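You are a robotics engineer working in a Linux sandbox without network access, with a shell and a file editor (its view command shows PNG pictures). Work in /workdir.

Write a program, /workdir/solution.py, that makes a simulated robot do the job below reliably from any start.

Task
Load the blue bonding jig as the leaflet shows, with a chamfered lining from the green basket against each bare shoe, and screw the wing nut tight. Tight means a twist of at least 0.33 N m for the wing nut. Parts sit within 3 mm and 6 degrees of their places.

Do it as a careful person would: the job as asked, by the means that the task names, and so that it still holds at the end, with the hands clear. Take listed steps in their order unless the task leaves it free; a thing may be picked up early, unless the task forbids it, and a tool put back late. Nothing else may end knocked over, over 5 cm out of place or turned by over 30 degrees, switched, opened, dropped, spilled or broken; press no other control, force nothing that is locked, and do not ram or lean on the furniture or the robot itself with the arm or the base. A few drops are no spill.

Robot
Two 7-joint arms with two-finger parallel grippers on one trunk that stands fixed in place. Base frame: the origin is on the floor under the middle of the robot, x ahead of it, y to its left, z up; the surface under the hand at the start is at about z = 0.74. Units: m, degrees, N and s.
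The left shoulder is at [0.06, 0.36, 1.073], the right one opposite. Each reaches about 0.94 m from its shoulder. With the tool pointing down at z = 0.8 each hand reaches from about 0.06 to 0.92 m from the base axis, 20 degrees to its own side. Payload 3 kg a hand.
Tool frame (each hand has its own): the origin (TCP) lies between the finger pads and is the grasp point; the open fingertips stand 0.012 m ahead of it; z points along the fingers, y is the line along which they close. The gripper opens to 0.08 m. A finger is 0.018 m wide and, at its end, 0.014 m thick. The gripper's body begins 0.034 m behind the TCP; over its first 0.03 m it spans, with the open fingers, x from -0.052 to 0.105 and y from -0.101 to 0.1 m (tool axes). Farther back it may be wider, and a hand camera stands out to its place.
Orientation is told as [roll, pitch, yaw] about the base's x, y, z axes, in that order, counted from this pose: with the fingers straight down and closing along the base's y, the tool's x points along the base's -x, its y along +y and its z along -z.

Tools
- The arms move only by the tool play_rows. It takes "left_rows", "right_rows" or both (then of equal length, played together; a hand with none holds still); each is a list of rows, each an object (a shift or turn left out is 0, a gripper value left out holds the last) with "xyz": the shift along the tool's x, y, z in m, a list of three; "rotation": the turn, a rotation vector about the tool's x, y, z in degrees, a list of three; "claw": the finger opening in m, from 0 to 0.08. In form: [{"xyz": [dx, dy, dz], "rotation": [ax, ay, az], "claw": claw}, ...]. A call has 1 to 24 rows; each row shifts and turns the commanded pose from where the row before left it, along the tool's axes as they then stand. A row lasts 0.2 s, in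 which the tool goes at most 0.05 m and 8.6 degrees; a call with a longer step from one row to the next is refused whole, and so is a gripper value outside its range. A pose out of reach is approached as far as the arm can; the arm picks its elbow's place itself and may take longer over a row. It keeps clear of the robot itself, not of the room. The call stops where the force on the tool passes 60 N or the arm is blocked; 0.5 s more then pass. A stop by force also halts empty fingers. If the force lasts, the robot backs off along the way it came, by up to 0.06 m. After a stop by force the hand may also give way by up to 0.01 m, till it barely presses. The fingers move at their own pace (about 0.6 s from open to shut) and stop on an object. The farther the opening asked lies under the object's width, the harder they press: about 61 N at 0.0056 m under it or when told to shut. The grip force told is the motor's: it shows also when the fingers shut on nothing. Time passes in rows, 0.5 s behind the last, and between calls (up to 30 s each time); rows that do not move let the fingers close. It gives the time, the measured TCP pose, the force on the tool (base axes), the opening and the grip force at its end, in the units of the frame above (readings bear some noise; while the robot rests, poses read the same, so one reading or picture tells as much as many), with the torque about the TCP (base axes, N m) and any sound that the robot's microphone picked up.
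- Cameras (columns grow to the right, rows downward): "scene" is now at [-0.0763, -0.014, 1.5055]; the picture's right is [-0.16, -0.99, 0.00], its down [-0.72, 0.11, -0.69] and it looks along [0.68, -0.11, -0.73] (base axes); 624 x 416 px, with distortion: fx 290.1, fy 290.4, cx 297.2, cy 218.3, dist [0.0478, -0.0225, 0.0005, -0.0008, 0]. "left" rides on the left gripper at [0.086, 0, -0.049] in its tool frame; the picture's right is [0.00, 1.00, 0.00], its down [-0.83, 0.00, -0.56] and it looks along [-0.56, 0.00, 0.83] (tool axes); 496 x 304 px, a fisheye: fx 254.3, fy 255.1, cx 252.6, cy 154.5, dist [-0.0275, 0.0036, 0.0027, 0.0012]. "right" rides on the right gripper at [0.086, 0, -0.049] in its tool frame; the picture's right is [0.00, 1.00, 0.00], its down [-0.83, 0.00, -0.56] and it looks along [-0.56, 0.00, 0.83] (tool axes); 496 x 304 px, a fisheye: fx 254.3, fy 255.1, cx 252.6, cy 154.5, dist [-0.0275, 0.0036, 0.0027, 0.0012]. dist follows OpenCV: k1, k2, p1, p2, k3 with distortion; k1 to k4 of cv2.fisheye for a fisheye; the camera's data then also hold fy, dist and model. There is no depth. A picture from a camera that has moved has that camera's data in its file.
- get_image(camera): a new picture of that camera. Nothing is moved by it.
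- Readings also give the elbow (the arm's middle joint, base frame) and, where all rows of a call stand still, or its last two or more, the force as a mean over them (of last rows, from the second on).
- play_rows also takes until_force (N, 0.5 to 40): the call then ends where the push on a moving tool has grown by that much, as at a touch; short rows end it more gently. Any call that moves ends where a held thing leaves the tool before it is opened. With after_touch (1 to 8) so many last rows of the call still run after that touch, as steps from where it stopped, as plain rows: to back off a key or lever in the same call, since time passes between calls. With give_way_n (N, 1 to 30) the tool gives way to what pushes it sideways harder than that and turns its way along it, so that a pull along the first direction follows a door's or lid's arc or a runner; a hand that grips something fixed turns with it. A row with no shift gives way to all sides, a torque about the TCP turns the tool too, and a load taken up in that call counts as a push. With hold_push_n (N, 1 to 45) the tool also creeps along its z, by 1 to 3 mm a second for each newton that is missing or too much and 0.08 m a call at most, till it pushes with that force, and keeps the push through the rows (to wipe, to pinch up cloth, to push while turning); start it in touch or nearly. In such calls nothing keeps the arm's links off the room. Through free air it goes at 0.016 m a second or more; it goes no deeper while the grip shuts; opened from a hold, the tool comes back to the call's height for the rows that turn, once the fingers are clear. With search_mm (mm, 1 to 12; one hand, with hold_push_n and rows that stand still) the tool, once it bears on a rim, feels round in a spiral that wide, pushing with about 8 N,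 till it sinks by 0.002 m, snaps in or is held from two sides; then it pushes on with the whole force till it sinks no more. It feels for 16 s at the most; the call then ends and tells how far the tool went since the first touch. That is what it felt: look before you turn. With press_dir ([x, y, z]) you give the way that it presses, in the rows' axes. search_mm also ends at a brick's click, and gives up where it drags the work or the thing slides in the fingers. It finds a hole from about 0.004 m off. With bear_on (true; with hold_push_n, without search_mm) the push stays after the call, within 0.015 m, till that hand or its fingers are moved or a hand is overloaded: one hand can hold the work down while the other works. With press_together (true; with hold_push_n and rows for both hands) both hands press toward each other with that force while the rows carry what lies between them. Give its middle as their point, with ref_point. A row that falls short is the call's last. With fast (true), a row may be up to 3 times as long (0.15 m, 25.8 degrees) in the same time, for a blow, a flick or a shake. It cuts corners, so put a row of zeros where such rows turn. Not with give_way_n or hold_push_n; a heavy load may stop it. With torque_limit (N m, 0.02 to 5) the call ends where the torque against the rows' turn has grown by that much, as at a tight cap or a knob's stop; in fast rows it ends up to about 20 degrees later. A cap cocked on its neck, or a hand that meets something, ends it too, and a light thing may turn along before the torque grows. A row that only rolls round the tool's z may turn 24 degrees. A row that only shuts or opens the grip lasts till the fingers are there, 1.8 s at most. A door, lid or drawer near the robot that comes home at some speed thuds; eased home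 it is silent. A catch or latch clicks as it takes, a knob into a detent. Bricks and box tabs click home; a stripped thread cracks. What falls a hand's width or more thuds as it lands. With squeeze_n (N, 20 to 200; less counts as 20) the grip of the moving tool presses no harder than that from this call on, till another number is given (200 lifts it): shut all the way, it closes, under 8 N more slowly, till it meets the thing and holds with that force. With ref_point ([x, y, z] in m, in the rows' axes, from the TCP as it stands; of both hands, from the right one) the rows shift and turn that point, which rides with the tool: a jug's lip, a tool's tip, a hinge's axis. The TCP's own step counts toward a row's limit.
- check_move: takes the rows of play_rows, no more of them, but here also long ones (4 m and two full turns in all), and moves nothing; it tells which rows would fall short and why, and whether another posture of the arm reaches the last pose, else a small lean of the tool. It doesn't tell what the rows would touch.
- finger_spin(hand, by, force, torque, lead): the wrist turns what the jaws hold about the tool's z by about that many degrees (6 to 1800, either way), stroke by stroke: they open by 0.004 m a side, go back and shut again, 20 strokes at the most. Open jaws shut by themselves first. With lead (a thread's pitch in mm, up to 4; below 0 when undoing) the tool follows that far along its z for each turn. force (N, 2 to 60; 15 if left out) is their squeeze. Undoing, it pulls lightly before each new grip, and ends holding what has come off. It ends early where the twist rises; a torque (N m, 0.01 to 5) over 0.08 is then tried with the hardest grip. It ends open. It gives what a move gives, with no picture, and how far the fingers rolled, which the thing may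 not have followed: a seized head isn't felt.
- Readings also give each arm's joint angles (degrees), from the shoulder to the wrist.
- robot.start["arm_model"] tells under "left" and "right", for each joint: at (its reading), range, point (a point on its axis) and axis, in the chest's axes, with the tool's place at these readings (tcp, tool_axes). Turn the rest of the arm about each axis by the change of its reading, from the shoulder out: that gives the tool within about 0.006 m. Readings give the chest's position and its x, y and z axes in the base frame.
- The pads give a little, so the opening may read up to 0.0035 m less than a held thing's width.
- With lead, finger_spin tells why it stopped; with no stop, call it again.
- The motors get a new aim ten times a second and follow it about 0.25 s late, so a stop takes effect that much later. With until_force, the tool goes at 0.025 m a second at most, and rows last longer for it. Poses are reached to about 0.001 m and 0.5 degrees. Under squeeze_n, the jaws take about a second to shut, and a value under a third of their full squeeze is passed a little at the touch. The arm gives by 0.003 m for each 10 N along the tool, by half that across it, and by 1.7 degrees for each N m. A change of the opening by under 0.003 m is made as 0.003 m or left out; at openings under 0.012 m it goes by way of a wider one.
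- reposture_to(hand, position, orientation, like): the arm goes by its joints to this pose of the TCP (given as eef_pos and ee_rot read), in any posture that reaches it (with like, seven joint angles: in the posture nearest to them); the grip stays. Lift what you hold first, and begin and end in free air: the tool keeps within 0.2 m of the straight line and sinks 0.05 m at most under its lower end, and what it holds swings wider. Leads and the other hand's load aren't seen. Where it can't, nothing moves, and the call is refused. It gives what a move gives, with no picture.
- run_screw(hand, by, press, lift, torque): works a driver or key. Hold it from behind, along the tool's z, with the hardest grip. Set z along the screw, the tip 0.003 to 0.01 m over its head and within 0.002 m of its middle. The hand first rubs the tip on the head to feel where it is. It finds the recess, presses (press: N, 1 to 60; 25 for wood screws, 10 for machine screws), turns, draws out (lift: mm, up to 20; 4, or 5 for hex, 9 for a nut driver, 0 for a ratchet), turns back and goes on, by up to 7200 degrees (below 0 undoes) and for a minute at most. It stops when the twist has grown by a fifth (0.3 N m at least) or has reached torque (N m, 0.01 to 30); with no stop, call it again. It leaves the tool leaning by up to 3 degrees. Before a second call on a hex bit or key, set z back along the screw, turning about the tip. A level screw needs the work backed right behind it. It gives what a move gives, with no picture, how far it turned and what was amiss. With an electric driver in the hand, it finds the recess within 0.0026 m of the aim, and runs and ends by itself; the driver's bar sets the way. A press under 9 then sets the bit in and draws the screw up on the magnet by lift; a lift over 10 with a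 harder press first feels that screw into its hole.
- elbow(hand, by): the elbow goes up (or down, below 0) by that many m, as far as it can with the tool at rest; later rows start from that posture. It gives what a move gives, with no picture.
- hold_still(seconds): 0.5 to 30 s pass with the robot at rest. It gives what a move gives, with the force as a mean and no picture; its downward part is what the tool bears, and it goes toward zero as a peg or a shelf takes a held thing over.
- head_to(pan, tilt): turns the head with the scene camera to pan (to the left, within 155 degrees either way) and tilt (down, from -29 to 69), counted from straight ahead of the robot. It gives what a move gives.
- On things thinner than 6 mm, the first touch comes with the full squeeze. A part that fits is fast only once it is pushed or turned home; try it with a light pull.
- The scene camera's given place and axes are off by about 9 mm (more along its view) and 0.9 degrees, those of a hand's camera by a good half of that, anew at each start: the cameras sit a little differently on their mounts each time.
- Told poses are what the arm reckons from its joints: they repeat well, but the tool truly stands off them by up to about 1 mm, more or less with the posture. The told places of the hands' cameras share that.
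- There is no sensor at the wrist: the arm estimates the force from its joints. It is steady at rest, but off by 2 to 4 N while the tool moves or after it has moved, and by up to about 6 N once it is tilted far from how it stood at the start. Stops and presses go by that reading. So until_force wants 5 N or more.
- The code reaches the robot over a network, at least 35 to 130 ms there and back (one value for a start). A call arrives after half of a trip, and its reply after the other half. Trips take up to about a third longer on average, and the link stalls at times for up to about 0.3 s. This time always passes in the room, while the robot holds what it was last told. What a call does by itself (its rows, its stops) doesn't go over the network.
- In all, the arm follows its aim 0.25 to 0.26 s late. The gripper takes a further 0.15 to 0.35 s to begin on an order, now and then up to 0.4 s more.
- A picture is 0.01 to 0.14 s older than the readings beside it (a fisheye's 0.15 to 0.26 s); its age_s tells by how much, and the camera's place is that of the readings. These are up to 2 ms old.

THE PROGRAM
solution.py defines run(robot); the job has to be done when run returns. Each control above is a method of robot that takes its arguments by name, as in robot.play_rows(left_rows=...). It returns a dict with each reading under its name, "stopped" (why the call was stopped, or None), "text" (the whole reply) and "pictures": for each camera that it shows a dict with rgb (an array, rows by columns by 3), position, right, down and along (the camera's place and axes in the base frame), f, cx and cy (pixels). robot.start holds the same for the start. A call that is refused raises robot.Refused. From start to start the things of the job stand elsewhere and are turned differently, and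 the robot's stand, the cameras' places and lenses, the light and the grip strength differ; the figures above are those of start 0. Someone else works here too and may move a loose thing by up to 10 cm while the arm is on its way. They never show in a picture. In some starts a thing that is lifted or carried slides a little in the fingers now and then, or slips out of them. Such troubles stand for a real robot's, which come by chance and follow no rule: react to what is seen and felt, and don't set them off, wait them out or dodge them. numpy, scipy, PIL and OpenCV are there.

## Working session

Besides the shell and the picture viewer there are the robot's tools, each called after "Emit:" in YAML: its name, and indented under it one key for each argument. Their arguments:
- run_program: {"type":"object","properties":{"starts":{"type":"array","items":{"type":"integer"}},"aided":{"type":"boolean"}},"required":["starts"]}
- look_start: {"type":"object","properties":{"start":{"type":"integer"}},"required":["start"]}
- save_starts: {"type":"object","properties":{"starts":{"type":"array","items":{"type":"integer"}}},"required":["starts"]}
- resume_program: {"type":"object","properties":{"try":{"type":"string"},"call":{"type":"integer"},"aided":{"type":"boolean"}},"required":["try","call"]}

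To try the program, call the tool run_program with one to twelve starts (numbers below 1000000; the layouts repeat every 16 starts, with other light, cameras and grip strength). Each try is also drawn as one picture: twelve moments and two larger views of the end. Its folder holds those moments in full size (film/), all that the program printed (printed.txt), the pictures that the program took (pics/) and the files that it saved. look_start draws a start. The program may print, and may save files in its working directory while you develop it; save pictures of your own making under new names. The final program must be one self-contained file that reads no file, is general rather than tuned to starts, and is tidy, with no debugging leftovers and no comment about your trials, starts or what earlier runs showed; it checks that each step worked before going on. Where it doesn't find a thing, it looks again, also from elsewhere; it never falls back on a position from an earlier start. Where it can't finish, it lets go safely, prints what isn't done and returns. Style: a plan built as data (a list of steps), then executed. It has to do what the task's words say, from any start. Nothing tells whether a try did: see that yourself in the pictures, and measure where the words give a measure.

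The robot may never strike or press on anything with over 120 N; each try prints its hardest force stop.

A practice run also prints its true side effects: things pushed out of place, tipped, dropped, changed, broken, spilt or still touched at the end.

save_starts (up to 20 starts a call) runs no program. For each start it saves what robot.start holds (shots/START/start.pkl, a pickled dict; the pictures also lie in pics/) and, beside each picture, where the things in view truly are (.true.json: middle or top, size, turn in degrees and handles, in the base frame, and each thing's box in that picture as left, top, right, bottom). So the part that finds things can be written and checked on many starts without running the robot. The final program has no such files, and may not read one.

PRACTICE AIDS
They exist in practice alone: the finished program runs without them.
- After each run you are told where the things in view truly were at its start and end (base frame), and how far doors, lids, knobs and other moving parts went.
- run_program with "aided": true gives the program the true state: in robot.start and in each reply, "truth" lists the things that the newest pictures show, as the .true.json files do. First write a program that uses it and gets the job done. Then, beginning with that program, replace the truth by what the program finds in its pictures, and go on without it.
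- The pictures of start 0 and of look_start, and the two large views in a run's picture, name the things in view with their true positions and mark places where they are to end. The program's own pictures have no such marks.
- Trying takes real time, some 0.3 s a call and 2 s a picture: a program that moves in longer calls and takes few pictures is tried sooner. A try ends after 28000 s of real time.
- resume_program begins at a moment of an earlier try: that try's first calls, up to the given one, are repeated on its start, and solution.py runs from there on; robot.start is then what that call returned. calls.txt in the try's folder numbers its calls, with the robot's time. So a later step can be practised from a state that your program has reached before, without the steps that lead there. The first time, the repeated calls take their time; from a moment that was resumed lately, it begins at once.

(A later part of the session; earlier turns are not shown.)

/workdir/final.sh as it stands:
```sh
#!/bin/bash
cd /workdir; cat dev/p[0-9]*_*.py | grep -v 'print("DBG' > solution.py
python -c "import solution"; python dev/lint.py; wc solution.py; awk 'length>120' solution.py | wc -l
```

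Emit:
run_program:
  starts: [144,145,146,147,148,149]

```text
start 144: the program ran to its end; ended at 1105 s after 558 calls; force stops 0; side effects: none; picture: runs/069_start144/film.png
truly, at the start (base frame, m): clamp ring middle [0.894, -0.17, 0.747], turned -131.0 degrees; spreader cone middle [0.707, 0.011, 0.754], turned -70.0 degrees; chamfered lining middle [0.475, 0.066, 0.753], turned 30.0 degrees; bare clutch shoe middle [0.585, -0.26, 0.75], turned 168.0 degrees; chamfered lining middle [0.514, 0.107, 0.753], turned 37.0 degrees; bare clutch shoe middle [0.658, -0.307, 0.75], turned -68.0 degrees; chamfered lining middle [0.565, 0.13, 0.753], turned 44.0 degrees; bare clutch shoe middle [0.756, -0.259, 0.75], turned -137.0 degrees; thick washer middle [0.52, -0.146, 0.754], turned 112.0 degrees; wing nut middle [0.769, -0.09, 0.751], turned 95.0 degrees; green basket middle [0.518, 0.103, 0.778], turned 36.0 degrees; washer rest middle [0.52, -0.146, 0.746], turned -68.0 degrees; leaflet middle [0.934, 0.132, 0.873], turned -46.0 degrees
truly, at the end (base frame, m): clamp ring middle [0.652, -0.083, 0.761], turned -164.0 degrees; spreader cone middle [0.652, -0.082, 0.774], turned -88.0 degrees; chamfered lining middle [0.642, -0.037, 0.764], turned 104.0 degrees; bare clutch shoe middle [0.646, -0.051, 0.764], turned 102.0 degrees; chamfered lining middle [0.697, -0.097, 0.764], turned -19.0 degrees; bare clutch shoe middle [0.683, -0.092, 0.764], turned -18.0 degrees; chamfered lining middle [0.619, -0.114, 0.764], turned -137.0 degrees; bare clutch shoe middle [0.629, -0.104, 0.764], turned -137.0 degrees; thick washer middle [0.653, -0.083, 0.789], turned 84.0 degrees; wing nut middle [0.652, -0.083, 0.802], turned 147.0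 degrees; door middle [0.443, 0.93, 0.999], turned to 0.0 degrees (shut 0.0, open 100.0); door lever middle [0.637, 0.717, 1.021], turned to -0.0 degrees (shut 0.0, open 40.0)
truly, parts that move: door turns from 0 (shut) to 100 (open) degrees: 0 at the start, 0 to 0 on the way, 0 at the end; door lever turns from 0 (shut) to 40 (open) degrees: -0 at the start, -0 to -0 on the way, -0 at the end; brown mailer left inner wall turns from 90 (shut) to 0 (open) degrees: 0 at the start, 0 to 0 on the way, 0 at the end; brown mailer left wall top turns from 90 (shut) to 0 (open) degrees: 0 at the start, 0 to 0 on the way, 0 at the end; brown mailer left outer wall turns from 90 (shut) to 0 (open) degrees: 0 at the start, 0 to 0 on the way, 0 at the end; brown mailer left back ear turns from 90 (shut) to 0 (open) degrees: 0 at the start, 0 to 0 on the way, 0 at the end
Trouble: the lining slipped from the fingers.
Trouble: the lining slipped from the fingers.
Trouble: the washer slipped from the fingers.
Trouble: the wing nut slipped from the fingers.
ALL DONE

start 145: the program ran to its end; ended at 1289 s after 621 calls; force stops 0; side effects: none; picture: runs/069_start145/film.png
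truly, at the start (base frame, m): clamp ring middle [0.876, -0.027, 0.75], turned 146.0 degrees; spreader cone middle [0.736, 0.161, 0.756], turned 49.0 degrees; chamfered lining middle [0.49, 0.114, 0.756], turned 47.0 degrees; bare clutch shoe middle [0.7, -0.133, 0.753], turned -176.0 degrees; chamfered lining middle [0.515, 0.164, 0.756], turned 54.0 degrees; bare clutch shoe middle [0.832, -0.17, 0.753], turned -55.0 degrees; chamfered lining middle [0.556, 0.202, 0.756], turned 61.0 degrees; bare clutch shoe middle [0.746, -0.231, 0.753], turned -103.0 degrees; thick washer middle [0.6, -0.028, 0.757], turned 144.0 degrees; wing nut middle [0.797, 0.123, 0.755], turned -39.0 degrees; washer rest middle [0.6, -0.028, 0.749], turned -36.0 degrees; green basket middle [0.52, 0.163, 0.781], turned 53.0 degrees; leaflet middle [0.862, 0.307, 0.876], turned -27.0 degrees
truly, at the end (base frame, m): clamp ring middle [0.706, 0.049, 0.764], turned 119.0 degrees; spreader cone middle [0.707, 0.049, 0.777], turned 131.0 degrees; chamfered lining middle [0.678, 0.012, 0.767], turned -128.0 degrees; bare clutch shoe middle [0.694, 0.079, 0.767], turned 112.0 degrees; chamfered lining middle [0.753, 0.042, 0.767], turned -9.0 degrees; bare clutch shoe middle [0.739, 0.044, 0.767], turned -8.0 degrees; chamfered lining middle [0.689, 0.092, 0.767], turned 112.0 degrees; bare clutch shoe middle [0.687, 0.024, 0.767], turned -128.0 degrees; thick washer middle [0.706, 0.048, 0.792], turned -29.0 degrees; wing nut middle [0.706, 0.049, 0.805], turned 82.0 degrees; door lever middle [0.563, 0.835, 1.024], turned to -0.0 degrees (shut 0.0, open 40.0); door middle [0.337, 1.015, 1.002], turned to 0.0 degrees (shut 0.0, open 100.0)
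truly, parts that move: door lever turns from 0 (shut) to 40 (open) degrees: -0 at the start, -0 to -0 on the way, -0 at the end; door turns from 0 (shut) to 100 (open) degrees: 0 at the start, 0 to 0 on the way, 0 at the end; brown mailer left inner wall turns from 90 (shut) to 0 (open) degrees: 0 at the start, 0 to 0 on the way, 0 at the end; brown mailer left wall top turns from 90 (shut) to 0 (open) degrees: 0 at the start, 0 to 0 on the way, 0 at the end; brown mailer left front ear turns from 90 (shut) to 0 (open) degrees: -0 at the start, -0 to -0 on the way, -0 at the end; brown mailer left outer wall turns from 90 (shut) to 0 (open) degrees: 0 at the start, 0 to 0 on the way, 0 at the end
Trouble: the right arm was held up: stopped in row 6 (right hand): the held thing left the tool; the commanded pose is now the measured one.
Trouble: the lining slipped from the fingers.
Trouble: no grip brings the lining to its seat.
Trouble: the lining slipped from the fingers.
Trouble: the washer slipped from the fingers.
Trouble: the wing nut slipped from the fingers.
ALL DONE

start 146: the program ran to its end; ended at 1715 s after 729 calls; force stops 0; side effects: bj washer on the floor; picture: runs/069_start146/film.png
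truly, at the start (base frame, m): clamp ring middle [0.646, -0.174, 0.745], turned 104.0 degrees; spreader cone middle [0.644, 0.066, 0.751], turned -162.0 degrees; chamfered lining middle [0.406, 0.206, 0.751], turned 2.0 degrees; bare clutch shoe middle [0.527, -0.061, 0.748], turned 97.0 degrees; chamfered lining middle [0.46, 0.223, 0.751], turned 9.0 degrees; bare clutch shoe middle [0.393, -0.075, 0.748], turned -7.0 degrees; chamfered lining middle [0.515, 0.221, 0.751], turned 16.0 degrees; bare clutch shoe middle [0.524, -0.235, 0.748], turned -74.0 degrees; thick washer middle [0.363, 0.049, 0.752], turned 83.0 degrees; wing nut middle [0.697, -0.052, 0.749], turned -56.0 degrees; red-taped bundle middle [0.545, -0.305, 0.748], turned -96.0 degrees; blue-taped bundle middle [0.67, -0.348, 0.748], turned -94.0 degrees; green basket middle [0.462, 0.219, 0.776], turned 8.0 degrees; leaflet middle [0.84, 0.146, 0.871], turned -91.0 degrees
truly, at the end (base frame, m): clamp ring middle [0.521, 0.044, 0.759], turned 124.0 degrees; spreader cone middle [0.521, 0.044, 0.772], turned 158.0 degrees; chamfered lining middle [0.541, 0.086, 0.762], turned 66.0 degrees; bare clutch shoe middle [0.535, 0.072, 0.762], turned 65.0 degrees; chamfered lining middle [0.475, 0.039, 0.762], turned -174.0 degrees; bare clutch shoe middle [0.489, 0.04, 0.762], turned -175.0 degrees; chamfered lining middle [0.548, 0.005, 0.762], turned -56.0 degrees; bare clutch shoe middle [0.54, 0.018, 0.762], turned -54.0 degrees; wing nut middle [0.697, -0.052, 0.749], turned -56.0 degrees; brown mailer front wall middle [0.445, -0.607, 0.739], turned to 0.0 degrees (shut 90.0, open 0.0); brown mailer right front ear middle [0.458, -0.726, 0.739], turned to -0.0 degrees (shut 90.0, open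 0.0); brown mailer left front ear middle [0.435, -0.488, 0.739], turned to -0.0 degrees (shut 90.0, open 0.0); brown mailer middle [0.532, -0.599, 0.739], turned -84.0 degrees; brown mailer right outer wall middle [0.544, -0.723, 0.739], turned to 0.0 degrees (shut 90.0, open 0.0); brown mailer right wall top middle [0.547, -0.754, 0.739], turned to 0.0 degrees (shut 90.0, open 0.0); brown mailer right inner wall middle [0.55, -0.785, 0.739], turned to 0.0 degrees (shut 90.0, open 0.0)
truly, parts that move: brown mailer front wall turns from 90 (shut) to 0 (open) degrees: 0 at the start, 0 to 0 on the way, 0 at the end; brown mailer right front ear turns from 90 (shut) to 0 (open) degrees: -0 at the start, -0 to -0 on the way, -0 at the end; brown mailer left front ear turns from 90 (shut) to 0 (open) degrees: -0 at the start, -0 to -0 on the way, -0 at the end; brown mailer right outer wall turns from 90 (shut) to 0 (open) degrees: 0 at the start, 0 to 0 on the way, 0 at the end; brown mailer right wall top turns from 90 (shut) to 0 (open) degrees: 0 at the start, 0 to 0 on the way, 0 at the end; brown mailer left inner wall turns from 90 (shut) to 0 (open) degrees: 0 at the start, 0 to 0 on the way, 0 at the end; brown mailer left wall top turns from 90 (shut) to 0 (open) degrees: 0 at the start, 0 to 0 on the way, 0 at the end; brown mailer left outer wall turns from 90 (shut) to 0 (open) degrees: 0 at the start, 0 to 0 on the way, 0 at the end
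Trouble: the lining slipped from the fingers.
Trouble: no grip brings the lining to its seat.
Trouble: no hand can bring the lining to its seat.
Trouble: no hand can bring the lining to its seat.
Trouble: the lining slipped from the fingers.
Trouble: the washer slipped from the fingers.
Trouble: no washer was found.
NOT DONE put the washer on the cone

start 147: the program ran to its end; ended at 1210 s after 617 calls; force stops 0; side effects: none; picture: runs/069_start147/film.png
truly, at the start (base frame, m): clamp ring middle [0.567, -0.209, 0.748], turned 20.0 degrees; spreader cone middle [0.651, 0.012, 0.754], turned 90.0 degrees; chamfered lining middle [0.494, 0.206, 0.754], turned -22.0 degrees; bare clutch shoe middle [0.37, -0.128, 0.751], turned -116.0 degrees; chamfered lining middle [0.549, 0.201, 0.754], turned -15.0 degrees; bare clutch shoe middle [0.424, -0.227, 0.751], turned -97.0 degrees; chamfered lining middle [0.599, 0.176, 0.754], turned -8.0 degrees; bare clutch shoe middle [0.33, -0.221, 0.751], turned -162.0 degrees; thick washer middle [0.341, 0.02, 0.755], turned 89.0 degrees; wing nut middle [0.695, -0.064, 0.752], turned 39.0 degrees; green basket middle [0.55, 0.195, 0.779], turned -16.0 degrees; red-taped bundle middle [0.496, -0.36, 0.751], turned 79.0 degrees; leaflet middle [0.851, 0.004, 0.873], turned -87.0 degrees; washer rest middle [0.341, 0.02, 0.747], turned -91.0 degrees; blue-taped bundle middle [0.617, -0.41, 0.751], turned -99.0 degrees
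truly, at the end (base frame, m): clamp ring middle [0.502, -0.008, 0.762], turned 37.0 degrees; spreader cone middle [0.503, -0.007, 0.775], turned 60.0 degrees; chamfered lining middle [0.454, -0.009, 0.765], turned -179.0 degrees; bare clutch shoe middle [0.471, -0.008, 0.765], turned -180.0 degrees; chamfered lining middle [0.526, -0.048, 0.765], turned -60.0 degrees; bare clutch shoe middle [0.519, -0.035, 0.765], turned -60.0 degrees; chamfered lining middle [0.527, 0.033, 0.765], turned 59.0 degrees; bare clutch shoe middle [0.519, 0.02, 0.765], turned 61.0 degrees; thick washer middle [0.502, -0.007, 0.79], turned 156.0 degrees; wing nut middle [0.502, -0.008, 0.803], turned -110.0 degrees; brown mailer front wall middle [0.371, -0.649, 0.742], turned to 0.0 degrees (shut 90.0, open 0.0); brown mailer right front ear middle [0.374, -0.768, 0.742], turned to -0.0 degrees (shut 90.0, open 0.0); brown mailer left front ear middle [0.371, -0.53, 0.742], turned to -0.0 degrees (shut 90.0, open 0.0); brown mailer middle [0.459, -0.648, 0.742], turned -89.0 degrees; brown mailer right outer wall middle [0.46, -0.773, 0.742], turned to 0.0 degrees (shut 90.0, open 0.0); brown mailer left outer wall middle [0.457, -0.523, 0.742], turned to 0.0 degrees (shut 90.0, open 0.0)
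truly, parts that move: brown mailer front wall turns from 90 (shut) to 0 (open) degrees: 0 at the start, 0 to 0 on the way, 0 at the end; brown mailer right front ear turns from 90 (shut) to 0 (open) degrees: -0 at the start, -0 to -0 on the way, -0 at the end; brown mailer left front ear turns from 90 (shut) to 0 (open) degrees: -0 at the start, -0 to -0 on the way, -0 at the end; brown mailer right outer wall turns from 90 (shut) to 0 (open) degrees: 0 at the start, 0 to 0 on the way, 0 at the end; brown mailer left outer wall turns from 90 (shut) to 0 (open) degrees: 0 at the start, 0 to 0 on the way, 0 at the end; brown mailer left inner wall turns from 90 (shut) to 0 (open) degrees: 0 at the start, 0 to 0 on the way, 0 at the end; brown mailer left wall top turns from 90 (shut) to 0 (open) degrees: 0 at the start, 0 to 0 on the way, 0 at the end
Trouble: the lining slipped from the fingers.
Trouble: the lining slipped from the fingers.
Trouble: the washer slipped from the fingers.
Trouble: the wing nut slipped from the fingers.
ALL DONE

start 148: the program ran to its end; ended at 1112 s after 546 calls; force stops 0; side effects: none; picture: runs/069_start148/film.png
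truly, at the start (base frame, m): clamp ring middle [0.589, -0.168, 0.754], turned 118.0 degrees; spreader cone middle [0.65, 0.078, 0.76], turned -5.0 degrees; chamfered lining middle [0.376, 0.181, 0.76], turned 2.0 degrees; bare clutch shoe middle [0.355, -0.101, 0.757], turned 179.0 degrees; chamfered lining middle [0.429, 0.199, 0.76], turned 9.0 degrees; bare clutch shoe middle [0.459, -0.229, 0.757], turned -89.0 degrees; chamfered lining middle [0.485, 0.196, 0.76], turned 16.0 degrees; bare clutch shoe middle [0.36, -0.214, 0.757], turned 109.0 degrees; thick washer middle [0.436, -0.111, 0.761], turned 94.0 degrees; wing nut middle [0.667, -0.038, 0.759], turned -4.0 degrees; green basket middle [0.431, 0.194, 0.785], turned 8.0 degrees; red-taped bundle middle [0.505, -0.328, 0.757], turned -96.0 degrees; washer rest middle [0.436, -0.111, 0.753], turned -86.0 degrees; blue-taped bundle middle [0.63, -0.372, 0.757], turned -94.0 degrees; brown mailer left inner wall middle [0.473, -0.436, 0.748], turned to 0.0 degrees (shut 90.0, open 0.0); leaflet middle [0.828, 0.109, 0.88], turned -79.0 degrees
truly, at the end (base frame, m): clamp ring middle [0.483, 0.02, 0.768], turned 138.0 degrees; spreader cone middle [0.483, 0.019, 0.781], turned -91.0 degrees; chamfered lining middle [0.502, 0.063, 0.771], turned 65.0 degrees; bare clutch shoe middle [0.496, 0.05, 0.771], turned 65.0 degrees; chamfered lining middle [0.51, -0.018, 0.771], turned -56.0 degrees; bare clutch shoe middle [0.501, -0.006, 0.771], turned -55.0 degrees; chamfered lining middle [0.436, 0.016, 0.771], turned -174.0 degrees; bare clutch shoe middle [0.451, 0.017, 0.771], turned -175.0 degrees; thick washer middle [0.483, 0.019, 0.796], turned -97.0 degrees; wing nut middle [0.483, 0.02,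 0.809], turned -5.0 degrees; brown mailer front wall middle [0.404, -0.63, 0.748], turned to 0.0 degrees (shut 90.0, open 0.0); brown mailer right front ear middle [0.416, -0.749, 0.748], turned to -0.0 degrees (shut 90.0, open 0.0); brown mailer left front ear middle [0.394, -0.511, 0.748], turned to -0.0 degrees (shut 90.0, open 0.0); brown mailer middle [0.49, -0.622, 0.748], turned -85.0 degrees; brown mailer right outer wall middle [0.502, -0.746, 0.748], turned to 0.0 degrees (shut 90.0, open 0.0); brown mailer right wall top middle [0.505, -0.778, 0.748], turned to 0.0 degrees (shut 90.0, open 0.0)
truly, parts that move: brown mailer left inner wall turns from 90 (shut) to 0 (open) degrees: 0 at the start, 0 to 0 on the way, 0 at the end; brown mailer front wall turns from 90 (shut) to 0 (open) degrees: 0 at the start, 0 to 0 on the way, 0 at the end; brown mailer right front ear turns from 90 (shut) to 0 (open) degrees: -0 at the start, -0 to -0 on the way, -0 at the end; brown mailer left front ear turns from 90 (shut) to 0 (open) degrees: -0 at the start, -0 to -0 on the way, -0 at the end; brown mailer right outer wall turns from 90 (shut) to 0 (open) degrees: 0 at the start, 0 to 0 on the way, 0 at the end; brown mailer right wall top turns from 90 (shut) to 0 (open) degrees: 0 at the start, 0 to 0 on the way, 0 at the end; brown mailer left wall top turns from 90 (shut) to 0 (open) degrees: 0 at the start, 0 to 0 on the way, 0 at the end; brown mailer left outer wall turns from 90 (shut) to 0 (open) degrees: 0 at the start, 0 to 0 on the way, 0 at the end
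Trouble: the lining slipped from the fingers.
Trouble: the lining slipped from the fingers.
Trouble: the washer slipped from the fingers.
Trouble: the wing nut slipped from the fingers.
ALL DONE

start 149: the program ran to its end; ended at 1403 s after 645 calls; force stops 0; side effects: none; picture: runs/069_start149/film.png
truly, at the start (base frame, m): clamp ring middle [0.711, -0.201, 0.752], turned 86.0 degrees; spreader cone middle [0.575, -0.163, 0.758], turned -96.0 degrees; chamfered lining middle [0.506, 0.184, 0.758], turned -4.0 degrees; bare clutch shoe middle [0.45, -0.087, 0.755], turned 121.0 degrees; chamfered lining middle [0.561, 0.196, 0.758], turned 3.0 degrees; bare clutch shoe middle [0.45, -0.169, 0.755], turned -60.0 degrees; chamfered lining middle [0.616, 0.188, 0.758], turned 10.0 degrees; bare clutch shoe middle [0.476, -0.27, 0.755], turned 147.0 degrees; thick washer middle [0.422, -0.005, 0.759], turned 111.0 degrees; wing nut middle [0.667, 0.021, 0.756], turned -47.0 degrees; green basket middle [0.563, 0.191, 0.783], turned 2.0 degrees; red-taped bundle middle [0.601, -0.333, 0.755], turned 85.0 degrees; blue-taped bundle middle [0.727, -0.371, 0.755], turned -93.0 degrees; leaflet middle [0.922, 0.057, 0.878], turned -84.0 degrees; washer rest middle [0.422, -0.005, 0.751], turned -69.0 degrees; brown mailer left inner wall middle [0.571, -0.437, 0.746], turned to 0.0 degrees (shut 90.0, open 0.0)
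truly, at the end (base frame, m): clamp ring middle [0.573, 0.019, 0.766], turned 106.0 degrees; spreader cone middle [0.573, 0.018, 0.779], turned -75.0 degrees; chamfered lining middle [0.6, -0.019, 0.769], turned -55.0 degrees; bare clutch shoe middle [0.586, 0.048, 0.769], turned 66.0 degrees; chamfered lining middle [0.527, 0.014, 0.769], turned -176.0 degrees; bare clutch shoe middle [0.592, -0.007, 0.769], turned -53.0 degrees; chamfered lining middle [0.592, 0.061, 0.769], turned 65.0 degrees; bare clutch shoe middle [0.542, 0.015, 0.769], turned -174.0 degrees; wing nut middle [0.573, 0.019, 0.807], turned -6.0 degrees; brown mailer front wall middle [0.505, -0.632, 0.746], turned to 0.0 degrees (shut 90.0, open 0.0); brown mailer right front ear middle [0.519, -0.751, 0.746], turned to -0.0 degrees (shut 90.0, open 0.0); brown mailer left front ear middle [0.493, -0.514, 0.746], turned to -0.0 degrees (shut 90.0, open 0.0); brown mailer middle [0.591, -0.623, 0.746], turned -84.0 degrees
truly, parts that move: brown mailer left inner wall turns from 90 (shut) to 0 (open) degrees: 0 at the start, 0 to 0 on the way, 0 at the end; brown mailer front wall turns from 90 (shut) to 0 (open) degrees: 0 at the start, 0 to 0 on the way, 0 at the end; brown mailer right front ear turns from 90 (shut) to 0 (open) degrees: -0 at the start, -0 to -0 on the way, -0 at the end; brown mailer left front ear turns from 90 (shut) to 0 (open) degrees: -0 at the start, -0 to -0 on the way, -0 at the end; brown mailer left wall top turns from 90 (shut) to 0 (open) degrees: 0 at the start, 0 to 0 on the way, 0 at the end; brown mailer left outer wall turns from 90 (shut) to 0 (open) degrees: 0 at the start, 0 to 0 on the way, 0 at the end; brown mailer left back ear turns from 90 (shut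) to 0 (open) degrees: 0 at the start, 0 to 0 on the way, 0 at the end
Trouble: the lining slipped from the fingers.
Trouble: no hand can bring the lining to its seat.
Trouble: no hand can bring the lining to its seat.
Trouble: the lining slipped from the fingers.
Trouble: the washer slipped from the fingers.
Trouble: the wing nut slipped from the fingers.
ALL DONE
```

```bash
cd /workdir; mkdir -p bak/m; cp dev/p*.py bak/m/; ./final.sh; grep -n "DBG\|pickle\|open(\|truth\|\.force\|\.moment" solution.py; cp solution.py bak/final3.py
```

```text
unused {'WING'}
  2264  14612 119856 solution.py
0
```

Emit:
run_program:
  starts: [150,151,152,153,154,155,156,157,158,159,160,161]

```text
start 150: the program ran to its end; ended at 631 s after 318 calls; force stops 0; side effects: none; picture: runs/070_start150/film.png
truly, at the start (base frame, m): clamp ring middle [0.879, -0.066, 0.741], turned 138.0 degrees; spreader cone middle [0.696, 0.144, 0.747], turned 25.0 degrees; chamfered lining middle [0.478, 0.174, 0.747], turned 42.0 degrees; bare clutch shoe middle [0.672, -0.178, 0.744], turned -41.0 degrees; chamfered lining middle [0.507, 0.221, 0.747], turned 49.0 degrees; bare clutch shoe middle [0.768, -0.123, 0.744], turned 40.0 degrees; chamfered lining middle [0.552, 0.255, 0.747], turned 56.0 degrees; bare clutch shoe middle [0.805, -0.298, 0.744], turned 115.0 degrees; thick washer middle [0.516, -0.043, 0.748], turned 161.0 degrees; wing nut middle [0.854, 0.048, 0.745], turned -112.0 degrees; green basket middle [0.512, 0.219, 0.772], turned 48.0 degrees; washer rest middle [0.516, -0.043, 0.74], turned -19.0 degrees; leaflet middle [0.89, 0.274, 0.866], turned -51.0 degrees
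truly, at the end (base frame, m): clamp ring middle [0.659, 0.016, 0.755], turned 100.0 degrees; spreader cone middle [0.658, 0.016, 0.768], turned 11.0 degrees; chamfered lining middle [0.627, -0.019, 0.757], turned -133.0 degrees; bare clutch shoe middle [0.69, 0.009, 0.758], turned -12.0 degrees; chamfered lining middle [0.644, 0.062, 0.757], turned 108.0 degrees; bare clutch shoe middle [0.649, 0.048, 0.758], turned 107.0 degrees; chamfered lining middle [0.704, 0.006, 0.757], turned -13.0 degrees; bare clutch shoe middle [0.637, -0.007, 0.758], turned -133.0 degrees; thick washer middle [0.659, 0.016, 0.782], turned 104.0 degrees; wing nut middle [0.658, 0.016, 0.796], turned -18.0 degrees; door lever middle [0.579, 0.812, 1.014], turned to -0.0 degrees (shut 0.0, open 40.0); door middle [0.368, 1.009, 0.993], turned to 0.0 degrees (shut 0.0, open 100.0)
truly, parts that move: door lever turns from 0 (shut) to 40 (open) degrees: -0 at the start, -0 to -0 on the way, -0 at the end; door turns from 0 (shut) to 100 (open) degrees: 0 at the start, 0 to 0 on the way, 0 at the end; brown mailer left inner wall turns from 90 (shut) to 0 (open) degrees: 0 at the start, 0 to 0 on the way, 0 at the end; brown mailer left wall top turns from 90 (shut) to 0 (open) degrees: 0 at the start, 0 to 0 on the way, 0 at the end; brown mailer left outer wall turns from 90 (shut) to 0 (open) degrees: 0 at the start, 0 to 0 on the way, 0 at the end; brown mailer left front ear turns from 90 (shut) to 0 (open) degrees: -0 at the start, -0 to -0 on the way, -0 at the end; brown mailer left back ear turns from 90 (shut) to 0 (open) degrees: 0 at the start, 0 to 0 on the way, 0 at the end
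Done: find the jig.
Done: find the parts.
Done: put the first shoe on its pins.
Done: put the second shoe on its pins.
Done: put the third shoe on its pins.
Done: lay the clamp ring round the shoes.
Done: stand the first lining between a shoe and the ring.
Done: stand the second lining between a shoe and the ring.
Done: stand the third lining between a shoe and the ring.
Done: put the spreader cone on the stud.
Done: put the washer on the cone.
Done: start the wing nut on its thread.
Done: screw the wing nut tight.

start 151: the program ran to its end; ended at 798 s after 420 calls; force stops 0; side effects: none; picture: runs/070_start151/film.png
truly, at the start (base frame, m): clamp ring middle [0.817, -0.136, 0.739], turned 133.0 degrees; spreader cone middle [0.751, 0.139, 0.745], turned -49.0 degrees; chamfered lining middle [0.457, 0.086, 0.745], turned 48.0 degrees; bare clutch shoe middle [0.62, -0.201, 0.742], turned 69.0 degrees; chamfered lining middle [0.482, 0.137, 0.745], turned 55.0 degrees; bare clutch shoe middle [0.683, -0.173, 0.742], turned 49.0 degrees; chamfered lining middle [0.522, 0.175, 0.745], turned 62.0 degrees; bare clutch shoe middle [0.69, -0.278, 0.742], turned -175.0 degrees; thick washer middle [0.524, -0.101, 0.746], turned 155.0 degrees; wing nut middle [0.752, 0.002, 0.743], turned 146.0 degrees; green basket middle [0.487, 0.135, 0.77], turned 54.0 degrees; washer rest middle [0.524, -0.101, 0.738], turned -25.0 degrees; leaflet middle [0.918, 0.208, 0.865], turned -40.0 degrees
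truly, at the end (base frame, m): clamp ring middle [0.646, -0.017, 0.753], turned 155.0 degrees; spreader cone middle [0.646, -0.016, 0.766], turned -167.0 degrees; chamfered lining middle [0.613, -0.05, 0.756], turned -134.0 degrees; bare clutch shoe middle [0.637, 0.015, 0.756], turned 107.0 degrees; chamfered lining middle [0.633, 0.029, 0.756], turned 105.0 degrees; bare clutch shoe middle [0.678, -0.024, 0.756], turned -14.0 degrees; chamfered lining middle [0.691, -0.029, 0.756], turned -15.0 degrees; bare clutch shoe middle [0.623, -0.04, 0.756], turned -134.0 degrees; thick washer middle [0.646, -0.016, 0.781], turned 96.0 degrees; wing nut middle [0.646, -0.017, 0.794], turned -10.0 degrees; door middle [0.367, 0.979, 0.991], turned to 0.0 degrees (shut 0.0, open 100.0)
truly, parts that move: door turns from 0 (shut) to 100 (open) degrees: 0 at the start, 0 to 0 on the way, 0 at the end; brown mailer left inner wall turns from 90 (shut) to 0 (open) degrees: 0 at the start, 0 to 0 on the way, 0 at the end; brown mailer left wall top turns from 90 (shut) to 0 (open) degrees: 0 at the start, 0 to 0 on the way, 0 at the end; brown mailer left front ear turns from 90 (shut) to 0 (open) degrees: -0 at the start, -0 to -0 on the way, -0 at the end; brown mailer left outer wall turns from 90 (shut) to 0 (open) degrees: 0 at the start, 0 to 0 on the way, 0 at the end
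Done: find the jig.
Done: find the parts.
Done: put the first shoe on its pins.
Done: put the second shoe on its pins.
Trouble: the right arm was held up: stopped in row 5 (right hand): the held thing left the tool; the commanded pose is now the measured one.
Trouble: the right arm was held up: stopped in row 6 (right hand): the held thing left the tool; the commanded pose is now the measured one.
Done: put the third shoe on its pins.
Done: lay the clamp ring round the shoes.
Done: stand the first lining between a shoe and the ring.
Trouble: the lining is not on its seat.
Done: stand the second lining between a shoe and the ring.
Trouble: the lining is not on its seat.
Done: stand the third lining between a shoe and the ring.
Done: put the spreader cone on the stud.
Done: put the washer on the cone.
Done: start the wing nut on its thread.
Done: screw the wing nut tight.

start 152: the program ran to its end; ended at 649 s after 329 calls; force stops 0; side effects: none; picture: runs/070_start152/film.png
truly, at the start (base frame, m): clamp ring middle [0.798, -0.065, 0.75], turned 128.0 degrees; spreader cone middle [0.657, 0.084, 0.756], turned 135.0 degrees; chamfered lining middle [0.435, 0.09, 0.756], turned 40.0 degrees; bare clutch shoe middle [0.592, -0.189, 0.753], turned 94.0 degrees; chamfered lining middle [0.466, 0.137, 0.756], turned 47.0 degrees; bare clutch shoe middle [0.781, -0.218, 0.753], turned -46.0 degrees; chamfered lining middle [0.512, 0.169, 0.756], turned 54.0 degrees; bare clutch shoe middle [0.669, -0.246, 0.753], turned -101.0 degrees; thick washer middle [0.516, -0.065, 0.757], turned 131.0 degrees; wing nut middle [0.731, 0.041, 0.755], turned 124.0 degrees; washer rest middle [0.516, -0.065, 0.749], turned -49.0 degrees; green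 basket middle [0.471, 0.134, 0.781], turned 46.0 degrees; leaflet middle [0.8, 0.264, 0.876], turned -38.0 degrees
truly, at the end (base frame, m): clamp ring middle [0.623, -0.034, 0.764], turned 141.0 degrees; spreader cone middle [0.623, -0.034, 0.777], turned 57.0 degrees; chamfered lining middle [0.587, -0.066, 0.767], turned -139.0 degrees; bare clutch shoe middle [0.615, -0.002, 0.767], turned 104.0 degrees; chamfered lining middle [0.612, 0.012, 0.767], turned 103.0 degrees; bare clutch shoe middle [0.654, -0.043, 0.767], turned -16.0 degrees; chamfered lining middle [0.668, -0.049, 0.767], turned -18.0 degrees; bare clutch shoe middle [0.599, -0.056, 0.767], turned -136.0 degrees; thick washer middle [0.622, -0.034, 0.792], turned 124.0 degrees; wing nut middle [0.622, -0.034, 0.806], turned 170.0 degrees; door lever middle [0.59, 0.765, 1.024], turned to -0.0 degrees (shut 0.0, open 40.0); door middle [0.391, 0.974, 1.002], turned to 0.0 degrees (shut 0.0, open 100.0)
truly, parts that move: door lever turns from 0 (shut) to 40 (open) degrees: -0 at the start, -0 to -0 on the way, -0 at the end; door turns from 0 (shut) to 100 (open) degrees: 0 at the start, 0 to 0 on the way, 0 at the end; brown mailer left inner wall turns from 90 (shut) to 0 (open) degrees: 0 at the start, 0 to 0 on the way, 0 at the end; brown mailer left wall top turns from 90 (shut) to 0 (open) degrees: 0 at the start, 0 to 0 on the way, 0 at the end; brown mailer left outer wall turns from 90 (shut) to 0 (open) degrees: 0 at the start, 0 to 0 on the way, 0 at the end; brown mailer left back ear turns from 90 (shut) to 0 (open) degrees: 0 at the start, 0 to 0 on the way, 0 at the end
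Done: find the jig.
Done: find the parts.
Done: put the first shoe on its pins.
Done: put the second shoe on its pins.
Done: put the third shoe on its pins.
Done: lay the clamp ring round the shoes.
Done: stand the first lining between a shoe and the ring.
Done: stand the second lining between a shoe and the ring.
Done: stand the third lining between a shoe and the ring.
Done: put the spreader cone on the stud.
Done: put the washer on the cone.
Trouble: the right arm was held up: stopped in row 12 (right hand): the held thing left the tool; the commanded pose is now the measured one.
Done: start the wing nut on its thread.
Done: screw the wing nut tight.

start 153: the program ran to its end; ended at 543 s after 300 calls; force stops 0; side effects: none; picture: runs/070_start153/film.png
truly, at the start (base frame, m): clamp ring middle [0.625, -0.583, 0.745], turned 74.0 degrees; spreader cone middle [0.666, -0.336, 0.751], turned -5.0 degrees; chamfered lining middle [0.487, -0.189, 0.751], turned 0.0 degrees; bare clutch shoe middle [0.377, -0.491, 0.748], turned 173.0 degrees; chamfered lining middle [0.541, -0.173, 0.751], turned 7.0 degrees; bare clutch shoe middle [0.474, -0.528, 0.748], turned -84.0 degrees; chamfered lining middle [0.596, -0.177, 0.751], turned 14.0 degrees; bare clutch shoe middle [0.447, -0.622, 0.748], turned -43.0 degrees; thick washer middle [0.41, -0.39, 0.752], turned 112.0 degrees; wing nut middle [0.663, -0.467, 0.749], turned -176.0 degrees; green basket middle [0.543, -0.178, 0.776], turned 6.0 degrees; washer rest middle [0.41, -0.39, 0.744], turned -68.0 degrees
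truly, at the end (base frame, m): clamp ring middle [0.529, -0.389, 0.759], turned 95.0 degrees; spreader cone middle [0.53, -0.389, 0.772], turned -29.0 degrees; chamfered lining middle [0.483, -0.393, 0.762], turned -173.0 degrees; bare clutch shoe middle [0.544, -0.359, 0.762], turned 65.0 degrees; chamfered lining middle [0.55, -0.346, 0.762], turned 63.0 degrees; bare clutch shoe middle [0.548, -0.415, 0.762], turned -55.0 degrees; chamfered lining middle [0.556, -0.427, 0.762], turned -55.0 degrees; bare clutch shoe middle [0.498, -0.391, 0.762], turned -175.0 degrees; thick washer middle [0.529, -0.389, 0.787], turned 26.0 degrees; wing nut middle [0.53, -0.388, 0.8], turned -49.0 degrees; red-taped bundle middle [0.549, -0.737, 0.748], turned -97.0 degrees; brown mailer left inner wall middle [0.515, -0.844, 0.739], turned to 0.0 degrees (shut 90.0, open 0.0); washer rest middle [0.41, -0.39, 0.744], turned -68.0 degrees
truly, parts that move: brown mailer left inner wall turns from 90 (shut) to 0 (open) degrees: 0 at the start, 0 to 0 on the way, 0 at the end; brown mailer left front ear turns from 90 (shut) to 0 (open) degrees: -0 at the start, -0 to -0 on the way, -0 at the end; brown mailer left wall top turns from 90 (shut) to 0 (open) degrees: 0 at the start, 0 to 0 on the way, 0 at the end; brown mailer left outer wall turns from 90 (shut) to 0 (open) degrees: 0 at the start, 0 to 0 on the way, 0 at the end; brown mailer left back ear turns from 90 (shut) to 0 (open) degrees: 0 at the start, 0 to 0 on the way, 0 at the end; brown mailer left lid wing turns from 90 (shut) to 0 (open) degrees: 0 at the start, 0 to 0 on the way, 0 at the end
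Done: find the jig.
Done: find the parts.
Done: put the first shoe on its pins.
Trouble: the right arm was held up: stopped in row 5 (right hand): the held thing left the tool; the commanded pose is now the measured one.
Done: put the second shoe on its pins.
Done: put the third shoe on its pins.
Done: lay the clamp ring round the shoes.
Done: stand the first lining between a shoe and the ring.
Done: stand the second lining between a shoe and the ring.
Done: stand the third lining between a shoe and the ring.
Done: put the spreader cone on the stud.
Done: put the washer on the cone.
Done: start the wing nut on its thread.
Done: screw the wing nut tight.

start 154: the program ran to its end; ended at 641 s after 323 calls; force stops 0; side effects: none; picture: runs/070_start154/film.png
truly, at the start (base frame, m): clamp ring middle [0.836, 0.004, 0.754], turned 121.0 degrees; spreader cone middle [0.695, 0.203, 0.761], turned 85.0 degrees; chamfered lining middle [0.472, 0.215, 0.76], turned 39.0 degrees; bare clutch shoe middle [0.531, 0.042, 0.757], turned 138.0 degrees; chamfered lining middle [0.504, 0.261, 0.76], turned 46.0 degrees; bare clutch shoe middle [0.683, -0.037, 0.757], turned -51.0 degrees; chamfered lining middle [0.55, 0.293, 0.76], turned 53.0 degrees; bare clutch shoe middle [0.753, -0.161, 0.757], turned 33.0 degrees; thick washer middle [0.567, -0.012, 0.761], turned 126.0 degrees; wing nut middle [0.768, 0.114, 0.759], turned -40.0 degrees; green basket middle [0.508, 0.259, 0.785], turned 45.0 degrees; washer rest middle [0.567, -0.012, 0.753], turned -54.0 degrees
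truly, at the end (base frame, m): clamp ring middle [0.656, 0.1, 0.768], turned 93.0 degrees; spreader cone middle [0.657, 0.101, 0.781], turned 72.0 degrees; chamfered lining middle [0.623, 0.066, 0.771], turned -134.0 degrees; bare clutch shoe middle [0.688, 0.093, 0.771], turned -13.0 degrees; chamfered lining middle [0.644, 0.147, 0.771], turned 105.0 degrees; bare clutch shoe middle [0.634, 0.077, 0.771], turned -133.0 degrees; chamfered lining middle [0.702, 0.09, 0.771], turned -12.0 degrees; bare clutch shoe middle [0.647, 0.131, 0.771], turned 107.0 degrees; thick washer middle [0.656, 0.099, 0.796], turned 127.0 degrees; wing nut middle [0.656, 0.1, 0.809], turned -2.0 degrees; door lever middle [0.577, 0.896, 1.028], turned to -0.0 degrees (shut 0.0, open 40.0); door middle [0.367, 1.093, 1.006], turned to 0.0 degrees (shut 0.0, open 100.0)
truly, parts that move: door lever turns from 0 (shut) to 40 (open) degrees: -0 at the start, -0 to -0 on the way, -0 at the end; door turns from 0 (shut) to 100 (open) degrees: 0 at the start, 0 to 0 on the way, 0 at the end; brown mailer left inner wall turns from 90 (shut) to 0 (open) degrees: 0 at the start, 0 to 0 on the way, 0 at the end; brown mailer left wall top turns from 90 (shut) to 0 (open) degrees: 0 at the start, 0 to 0 on the way, 0 at the end; brown mailer left front ear turns from 90 (shut) to 0 (open) degrees: -0 at the start, -0 to -0 on the way, -0 at the end; brown mailer left outer wall turns from 90 (shut) to 0 (open) degrees: 0 at the start, 0 to 0 on the way, 0 at the end
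Done: find the jig.
Done: find the parts.
Done: put the first shoe on its pins.
Done: put the second shoe on its pins.
Done: put the third shoe on its pins.
Done: lay the clamp ring round the shoes.
Done: stand the first lining between a shoe and the ring.
Done: stand the second lining between a shoe and the ring.
Done: stand the third lining between a shoe and the ring.
Done: put the spreader cone on the stud.
Done: put the washer on the cone.
Done: start the wing nut on its thread.
Done: screw the wing nut tight.

start 155: the program ran to its end; ended at 555 s after 288 calls; force stops 0; side effects: none; picture: runs/070_start155/film.png
truly, at the start (base frame, m): clamp ring middle [0.775, -0.111, 0.738], turned 28.0 degrees; spreader cone middle [0.656, 0.119, 0.744], turned -133.0 degrees; chamfered lining middle [0.382, 0.129, 0.744], turned 30.0 degrees; bare clutch shoe middle [0.594, -0.13, 0.741], turned 67.0 degrees; chamfered lining middle [0.42, 0.17, 0.744], turned 37.0 degrees; bare clutch shoe middle [0.667, -0.199, 0.741], turned 37.0 degrees; chamfered lining middle [0.471, 0.194, 0.744], turned 44.0 degrees; bare clutch shoe middle [0.689, -0.339, 0.741], turned -129.0 degrees; thick washer middle [0.444, -0.034, 0.745], turned 160.0 degrees; wing nut middle [0.664, -0.065, 0.742], turned 30.0 degrees; red-taped bundle middle [0.793, -0.265, 0.741], turned 117.0 degrees; green basket middle [0.425, 0.167, 0.769], turned 36.0 degrees; washer rest middle [0.444, -0.034, 0.737], turned -20.0 degrees; brown mailer left inner wall middle [0.823, -0.369, 0.732], turned to 0.0 degrees (shut 90.0, open 0.0); blue-taped bundle middle [0.92, -0.23, 0.741], turned -61.0 degrees; brown mailer left wall top middle [0.843, -0.394, 0.732], turned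 to 0.0 degrees (shut 90.0, open 0.0)
truly, at the end (base frame, m): clamp ring middle [0.582, 0.018, 0.752], turned 52.0 degrees; spreader cone middle [0.582, 0.018, 0.765], turned -65.0 degrees; chamfered lining middle [0.626, 0.0, 0.755], turned -21.0 degrees; bare clutch shoe middle [0.577, 0.05, 0.755], turned 99.0 degrees; chamfered lining middle [0.575, 0.064, 0.755], turned 99.0 degrees; bare clutch shoe middle [0.612, 0.005, 0.755], turned -22.0 degrees; chamfered lining middle [0.546, -0.013, 0.755], turned -139.0 degrees; bare clutch shoe middle [0.557, -0.003, 0.755], turned -141.0 degrees; thick washer middle [0.582, 0.018, 0.78], turned 121.0 degrees; wing nut middle [0.582, 0.017, 0.793], turned 73.0 degrees; door lever middle [0.622, 0.816, 1.012], turned to -0.0 degrees (shut 0.0, open 40.0); door middle [0.442, 1.042, 0.99], turned to 0.0 degrees (shut 0.0, open 100.0)
truly, parts that move: brown mailer left inner wall turns from 90 (shut) to 0 (open) degrees: 0 at the start, 0 to 0 on the way, 0 at the end; brown mailer left wall top turns from 90 (shut) to 0 (open) degrees: 0 at the start, 0 to 0 on the way, 0 at the end; door lever turns from 0 (shut) to 40 (open) degrees: -0 at the start, -0 to -0 on the way, -0 at the end; door turns from 0 (shut) to 100 (open) degrees: 0 at the start, 0 to 0 on the way, 0 at the end; brown mailer left front ear turns from 90 (shut) to 0 (open) degrees: -0 at the start, -0 to -0 on the way, -0 at the end; brown mailer left outer wall turns from 90 (shut) to 0 (open) degrees: 0 at the start, 0 to 0 on the way, 0 at the end; brown mailer left back ear turns from 90 (shut) to 0 (open) degrees: 0 at the start, 0 to 0 on the way, 0 at the end
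Done: find the jig.
Done: find the parts.
Done: put the first shoe on its pins.
Done: put the second shoe on its pins.
Done: put the third shoe on its pins.
Done: lay the clamp ring round the shoes.
Done: stand the first lining between a shoe and the ring.
Done: stand the second lining between a shoe and the ring.
Done: stand the third lining between a shoe and the ring.
Done: put the spreader cone on the stud.
Done: put the washer on the cone.
Done: start the wing nut on its thread.
Done: screw the wing nut tight.

start 156: the program ran to its end; ended at 665 s after 340 calls; force stops 0; side effects: none; picture: runs/070_start156/film.png
truly, at the start (base frame, m): clamp ring middle [0.848, -0.159, 0.747], turned 142.0 degrees; spreader cone middle [0.823, 0.045, 0.753], turned 136.0 degrees; chamfered lining middle [0.486, 0.118, 0.753], turned 23.0 degrees; bare clutch shoe middle [0.679, -0.168, 0.75], turned 91.0 degrees; chamfered lining middle [0.53, 0.153, 0.753], turned 30.0 degrees; bare clutch shoe middle [0.658, -0.273, 0.75], turned 21.0 degrees; chamfered lining middle [0.583, 0.171, 0.753], turned 37.0 degrees; bare clutch shoe middle [0.772, -0.363, 0.75], turned 130.0 degrees; thick washer middle [0.542, -0.077, 0.754], turned 156.0 degrees; wing nut middle [0.799, -0.052, 0.751], turned -91.0 degrees; green basket middle [0.534, 0.15, 0.778], turned 29.0 degrees; washer rest middle [0.542, -0.077, 0.746], turned -24.0 degrees; red-taped bundle middle [0.871, -0.316, 0.75], turned -62.0 degrees
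truly, at the end (base frame, m): clamp ring middle [0.655, -0.042, 0.761], turned 121.0 degrees; spreader cone middle [0.655, -0.042, 0.774], turned 25.0 degrees; chamfered lining middle [0.699, -0.058, 0.764], turned -19.0 degrees; bare clutch shoe middle [0.63, -0.062, 0.764], turned -140.0 degrees; chamfered lining middle [0.648, 0.005, 0.764], turned 99.0 degrees; bare clutch shoe middle [0.685, -0.052, 0.764], turned -20.0 degrees; chamfered lining middle [0.618, -0.073, 0.764], turned -140.0 degrees; bare clutch shoe middle [0.65, -0.009, 0.764], turned 101.0 degrees; thick washer middle [0.655, -0.042, 0.789], turned -121.0 degrees; wing nut middle [0.655, -0.041, 0.802], turned -12.0 degrees; door middle [0.491, 0.98, 0.999], turned to 0.0 degrees (shut 0.0, open 100.0); door lever middle [0.675, 0.758, 1.021], turned to -0.0 degrees (shut 0.0, open 40.0)
truly, parts that move: door turns from 0 (shut) to 100 (open) degrees: 0 at the start, 0 to 0 on the way, 0 at the end; door lever turns from 0 (shut) to 40 (open) degrees: -0 at the start, -0 to -0 on the way, -0 at the end; brown mailer left inner wall turns from 90 (shut) to 0 (open) degrees: 0 at the start, 0 to 0 on the way, 0 at the end; brown mailer left wall top turns from 90 (shut) to 0 (open) degrees: 0 at the start, 0 to 0 on the way, 0 at the end; brown mailer left outer wall turns from 90 (shut) to 0 (open) degrees: 0 at the start, 0 to 0 on the way, 0 at the end; brown mailer left front ear turns from 90 (shut) to 0 (open) degrees: -0 at the start, -0 to -0 on the way, -0 at the end; brown mailer left back ear turns from 90 (shut) to 0 (open) degrees: 0 at the start, 0 to 0 on the way, 0 at the end
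Done: find the jig.
Done: find the parts.
Trouble: the right arm was held up: stopped in row 6 (right hand): the held thing left the tool; the commanded pose is now the measured one.
Done: put the first shoe on its pins.
Done: put the second shoe on its pins.
Done: put the third shoe on its pins.
Done: lay the clamp ring round the shoes.
Done: stand the first lining between a shoe and the ring.
Done: stand the second lining between a shoe and the ring.
Done: stand the third lining between a shoe and the ring.
Done: put the spreader cone on the stud.
Done: put the washer on the cone.
Done: start the wing nut on its thread.
Done: screw the wing nut tight.

start 157: the program ran to its end; ended at 584 s after 291 calls; force stops 0; side effects: none; picture: runs/070_start157/film.png
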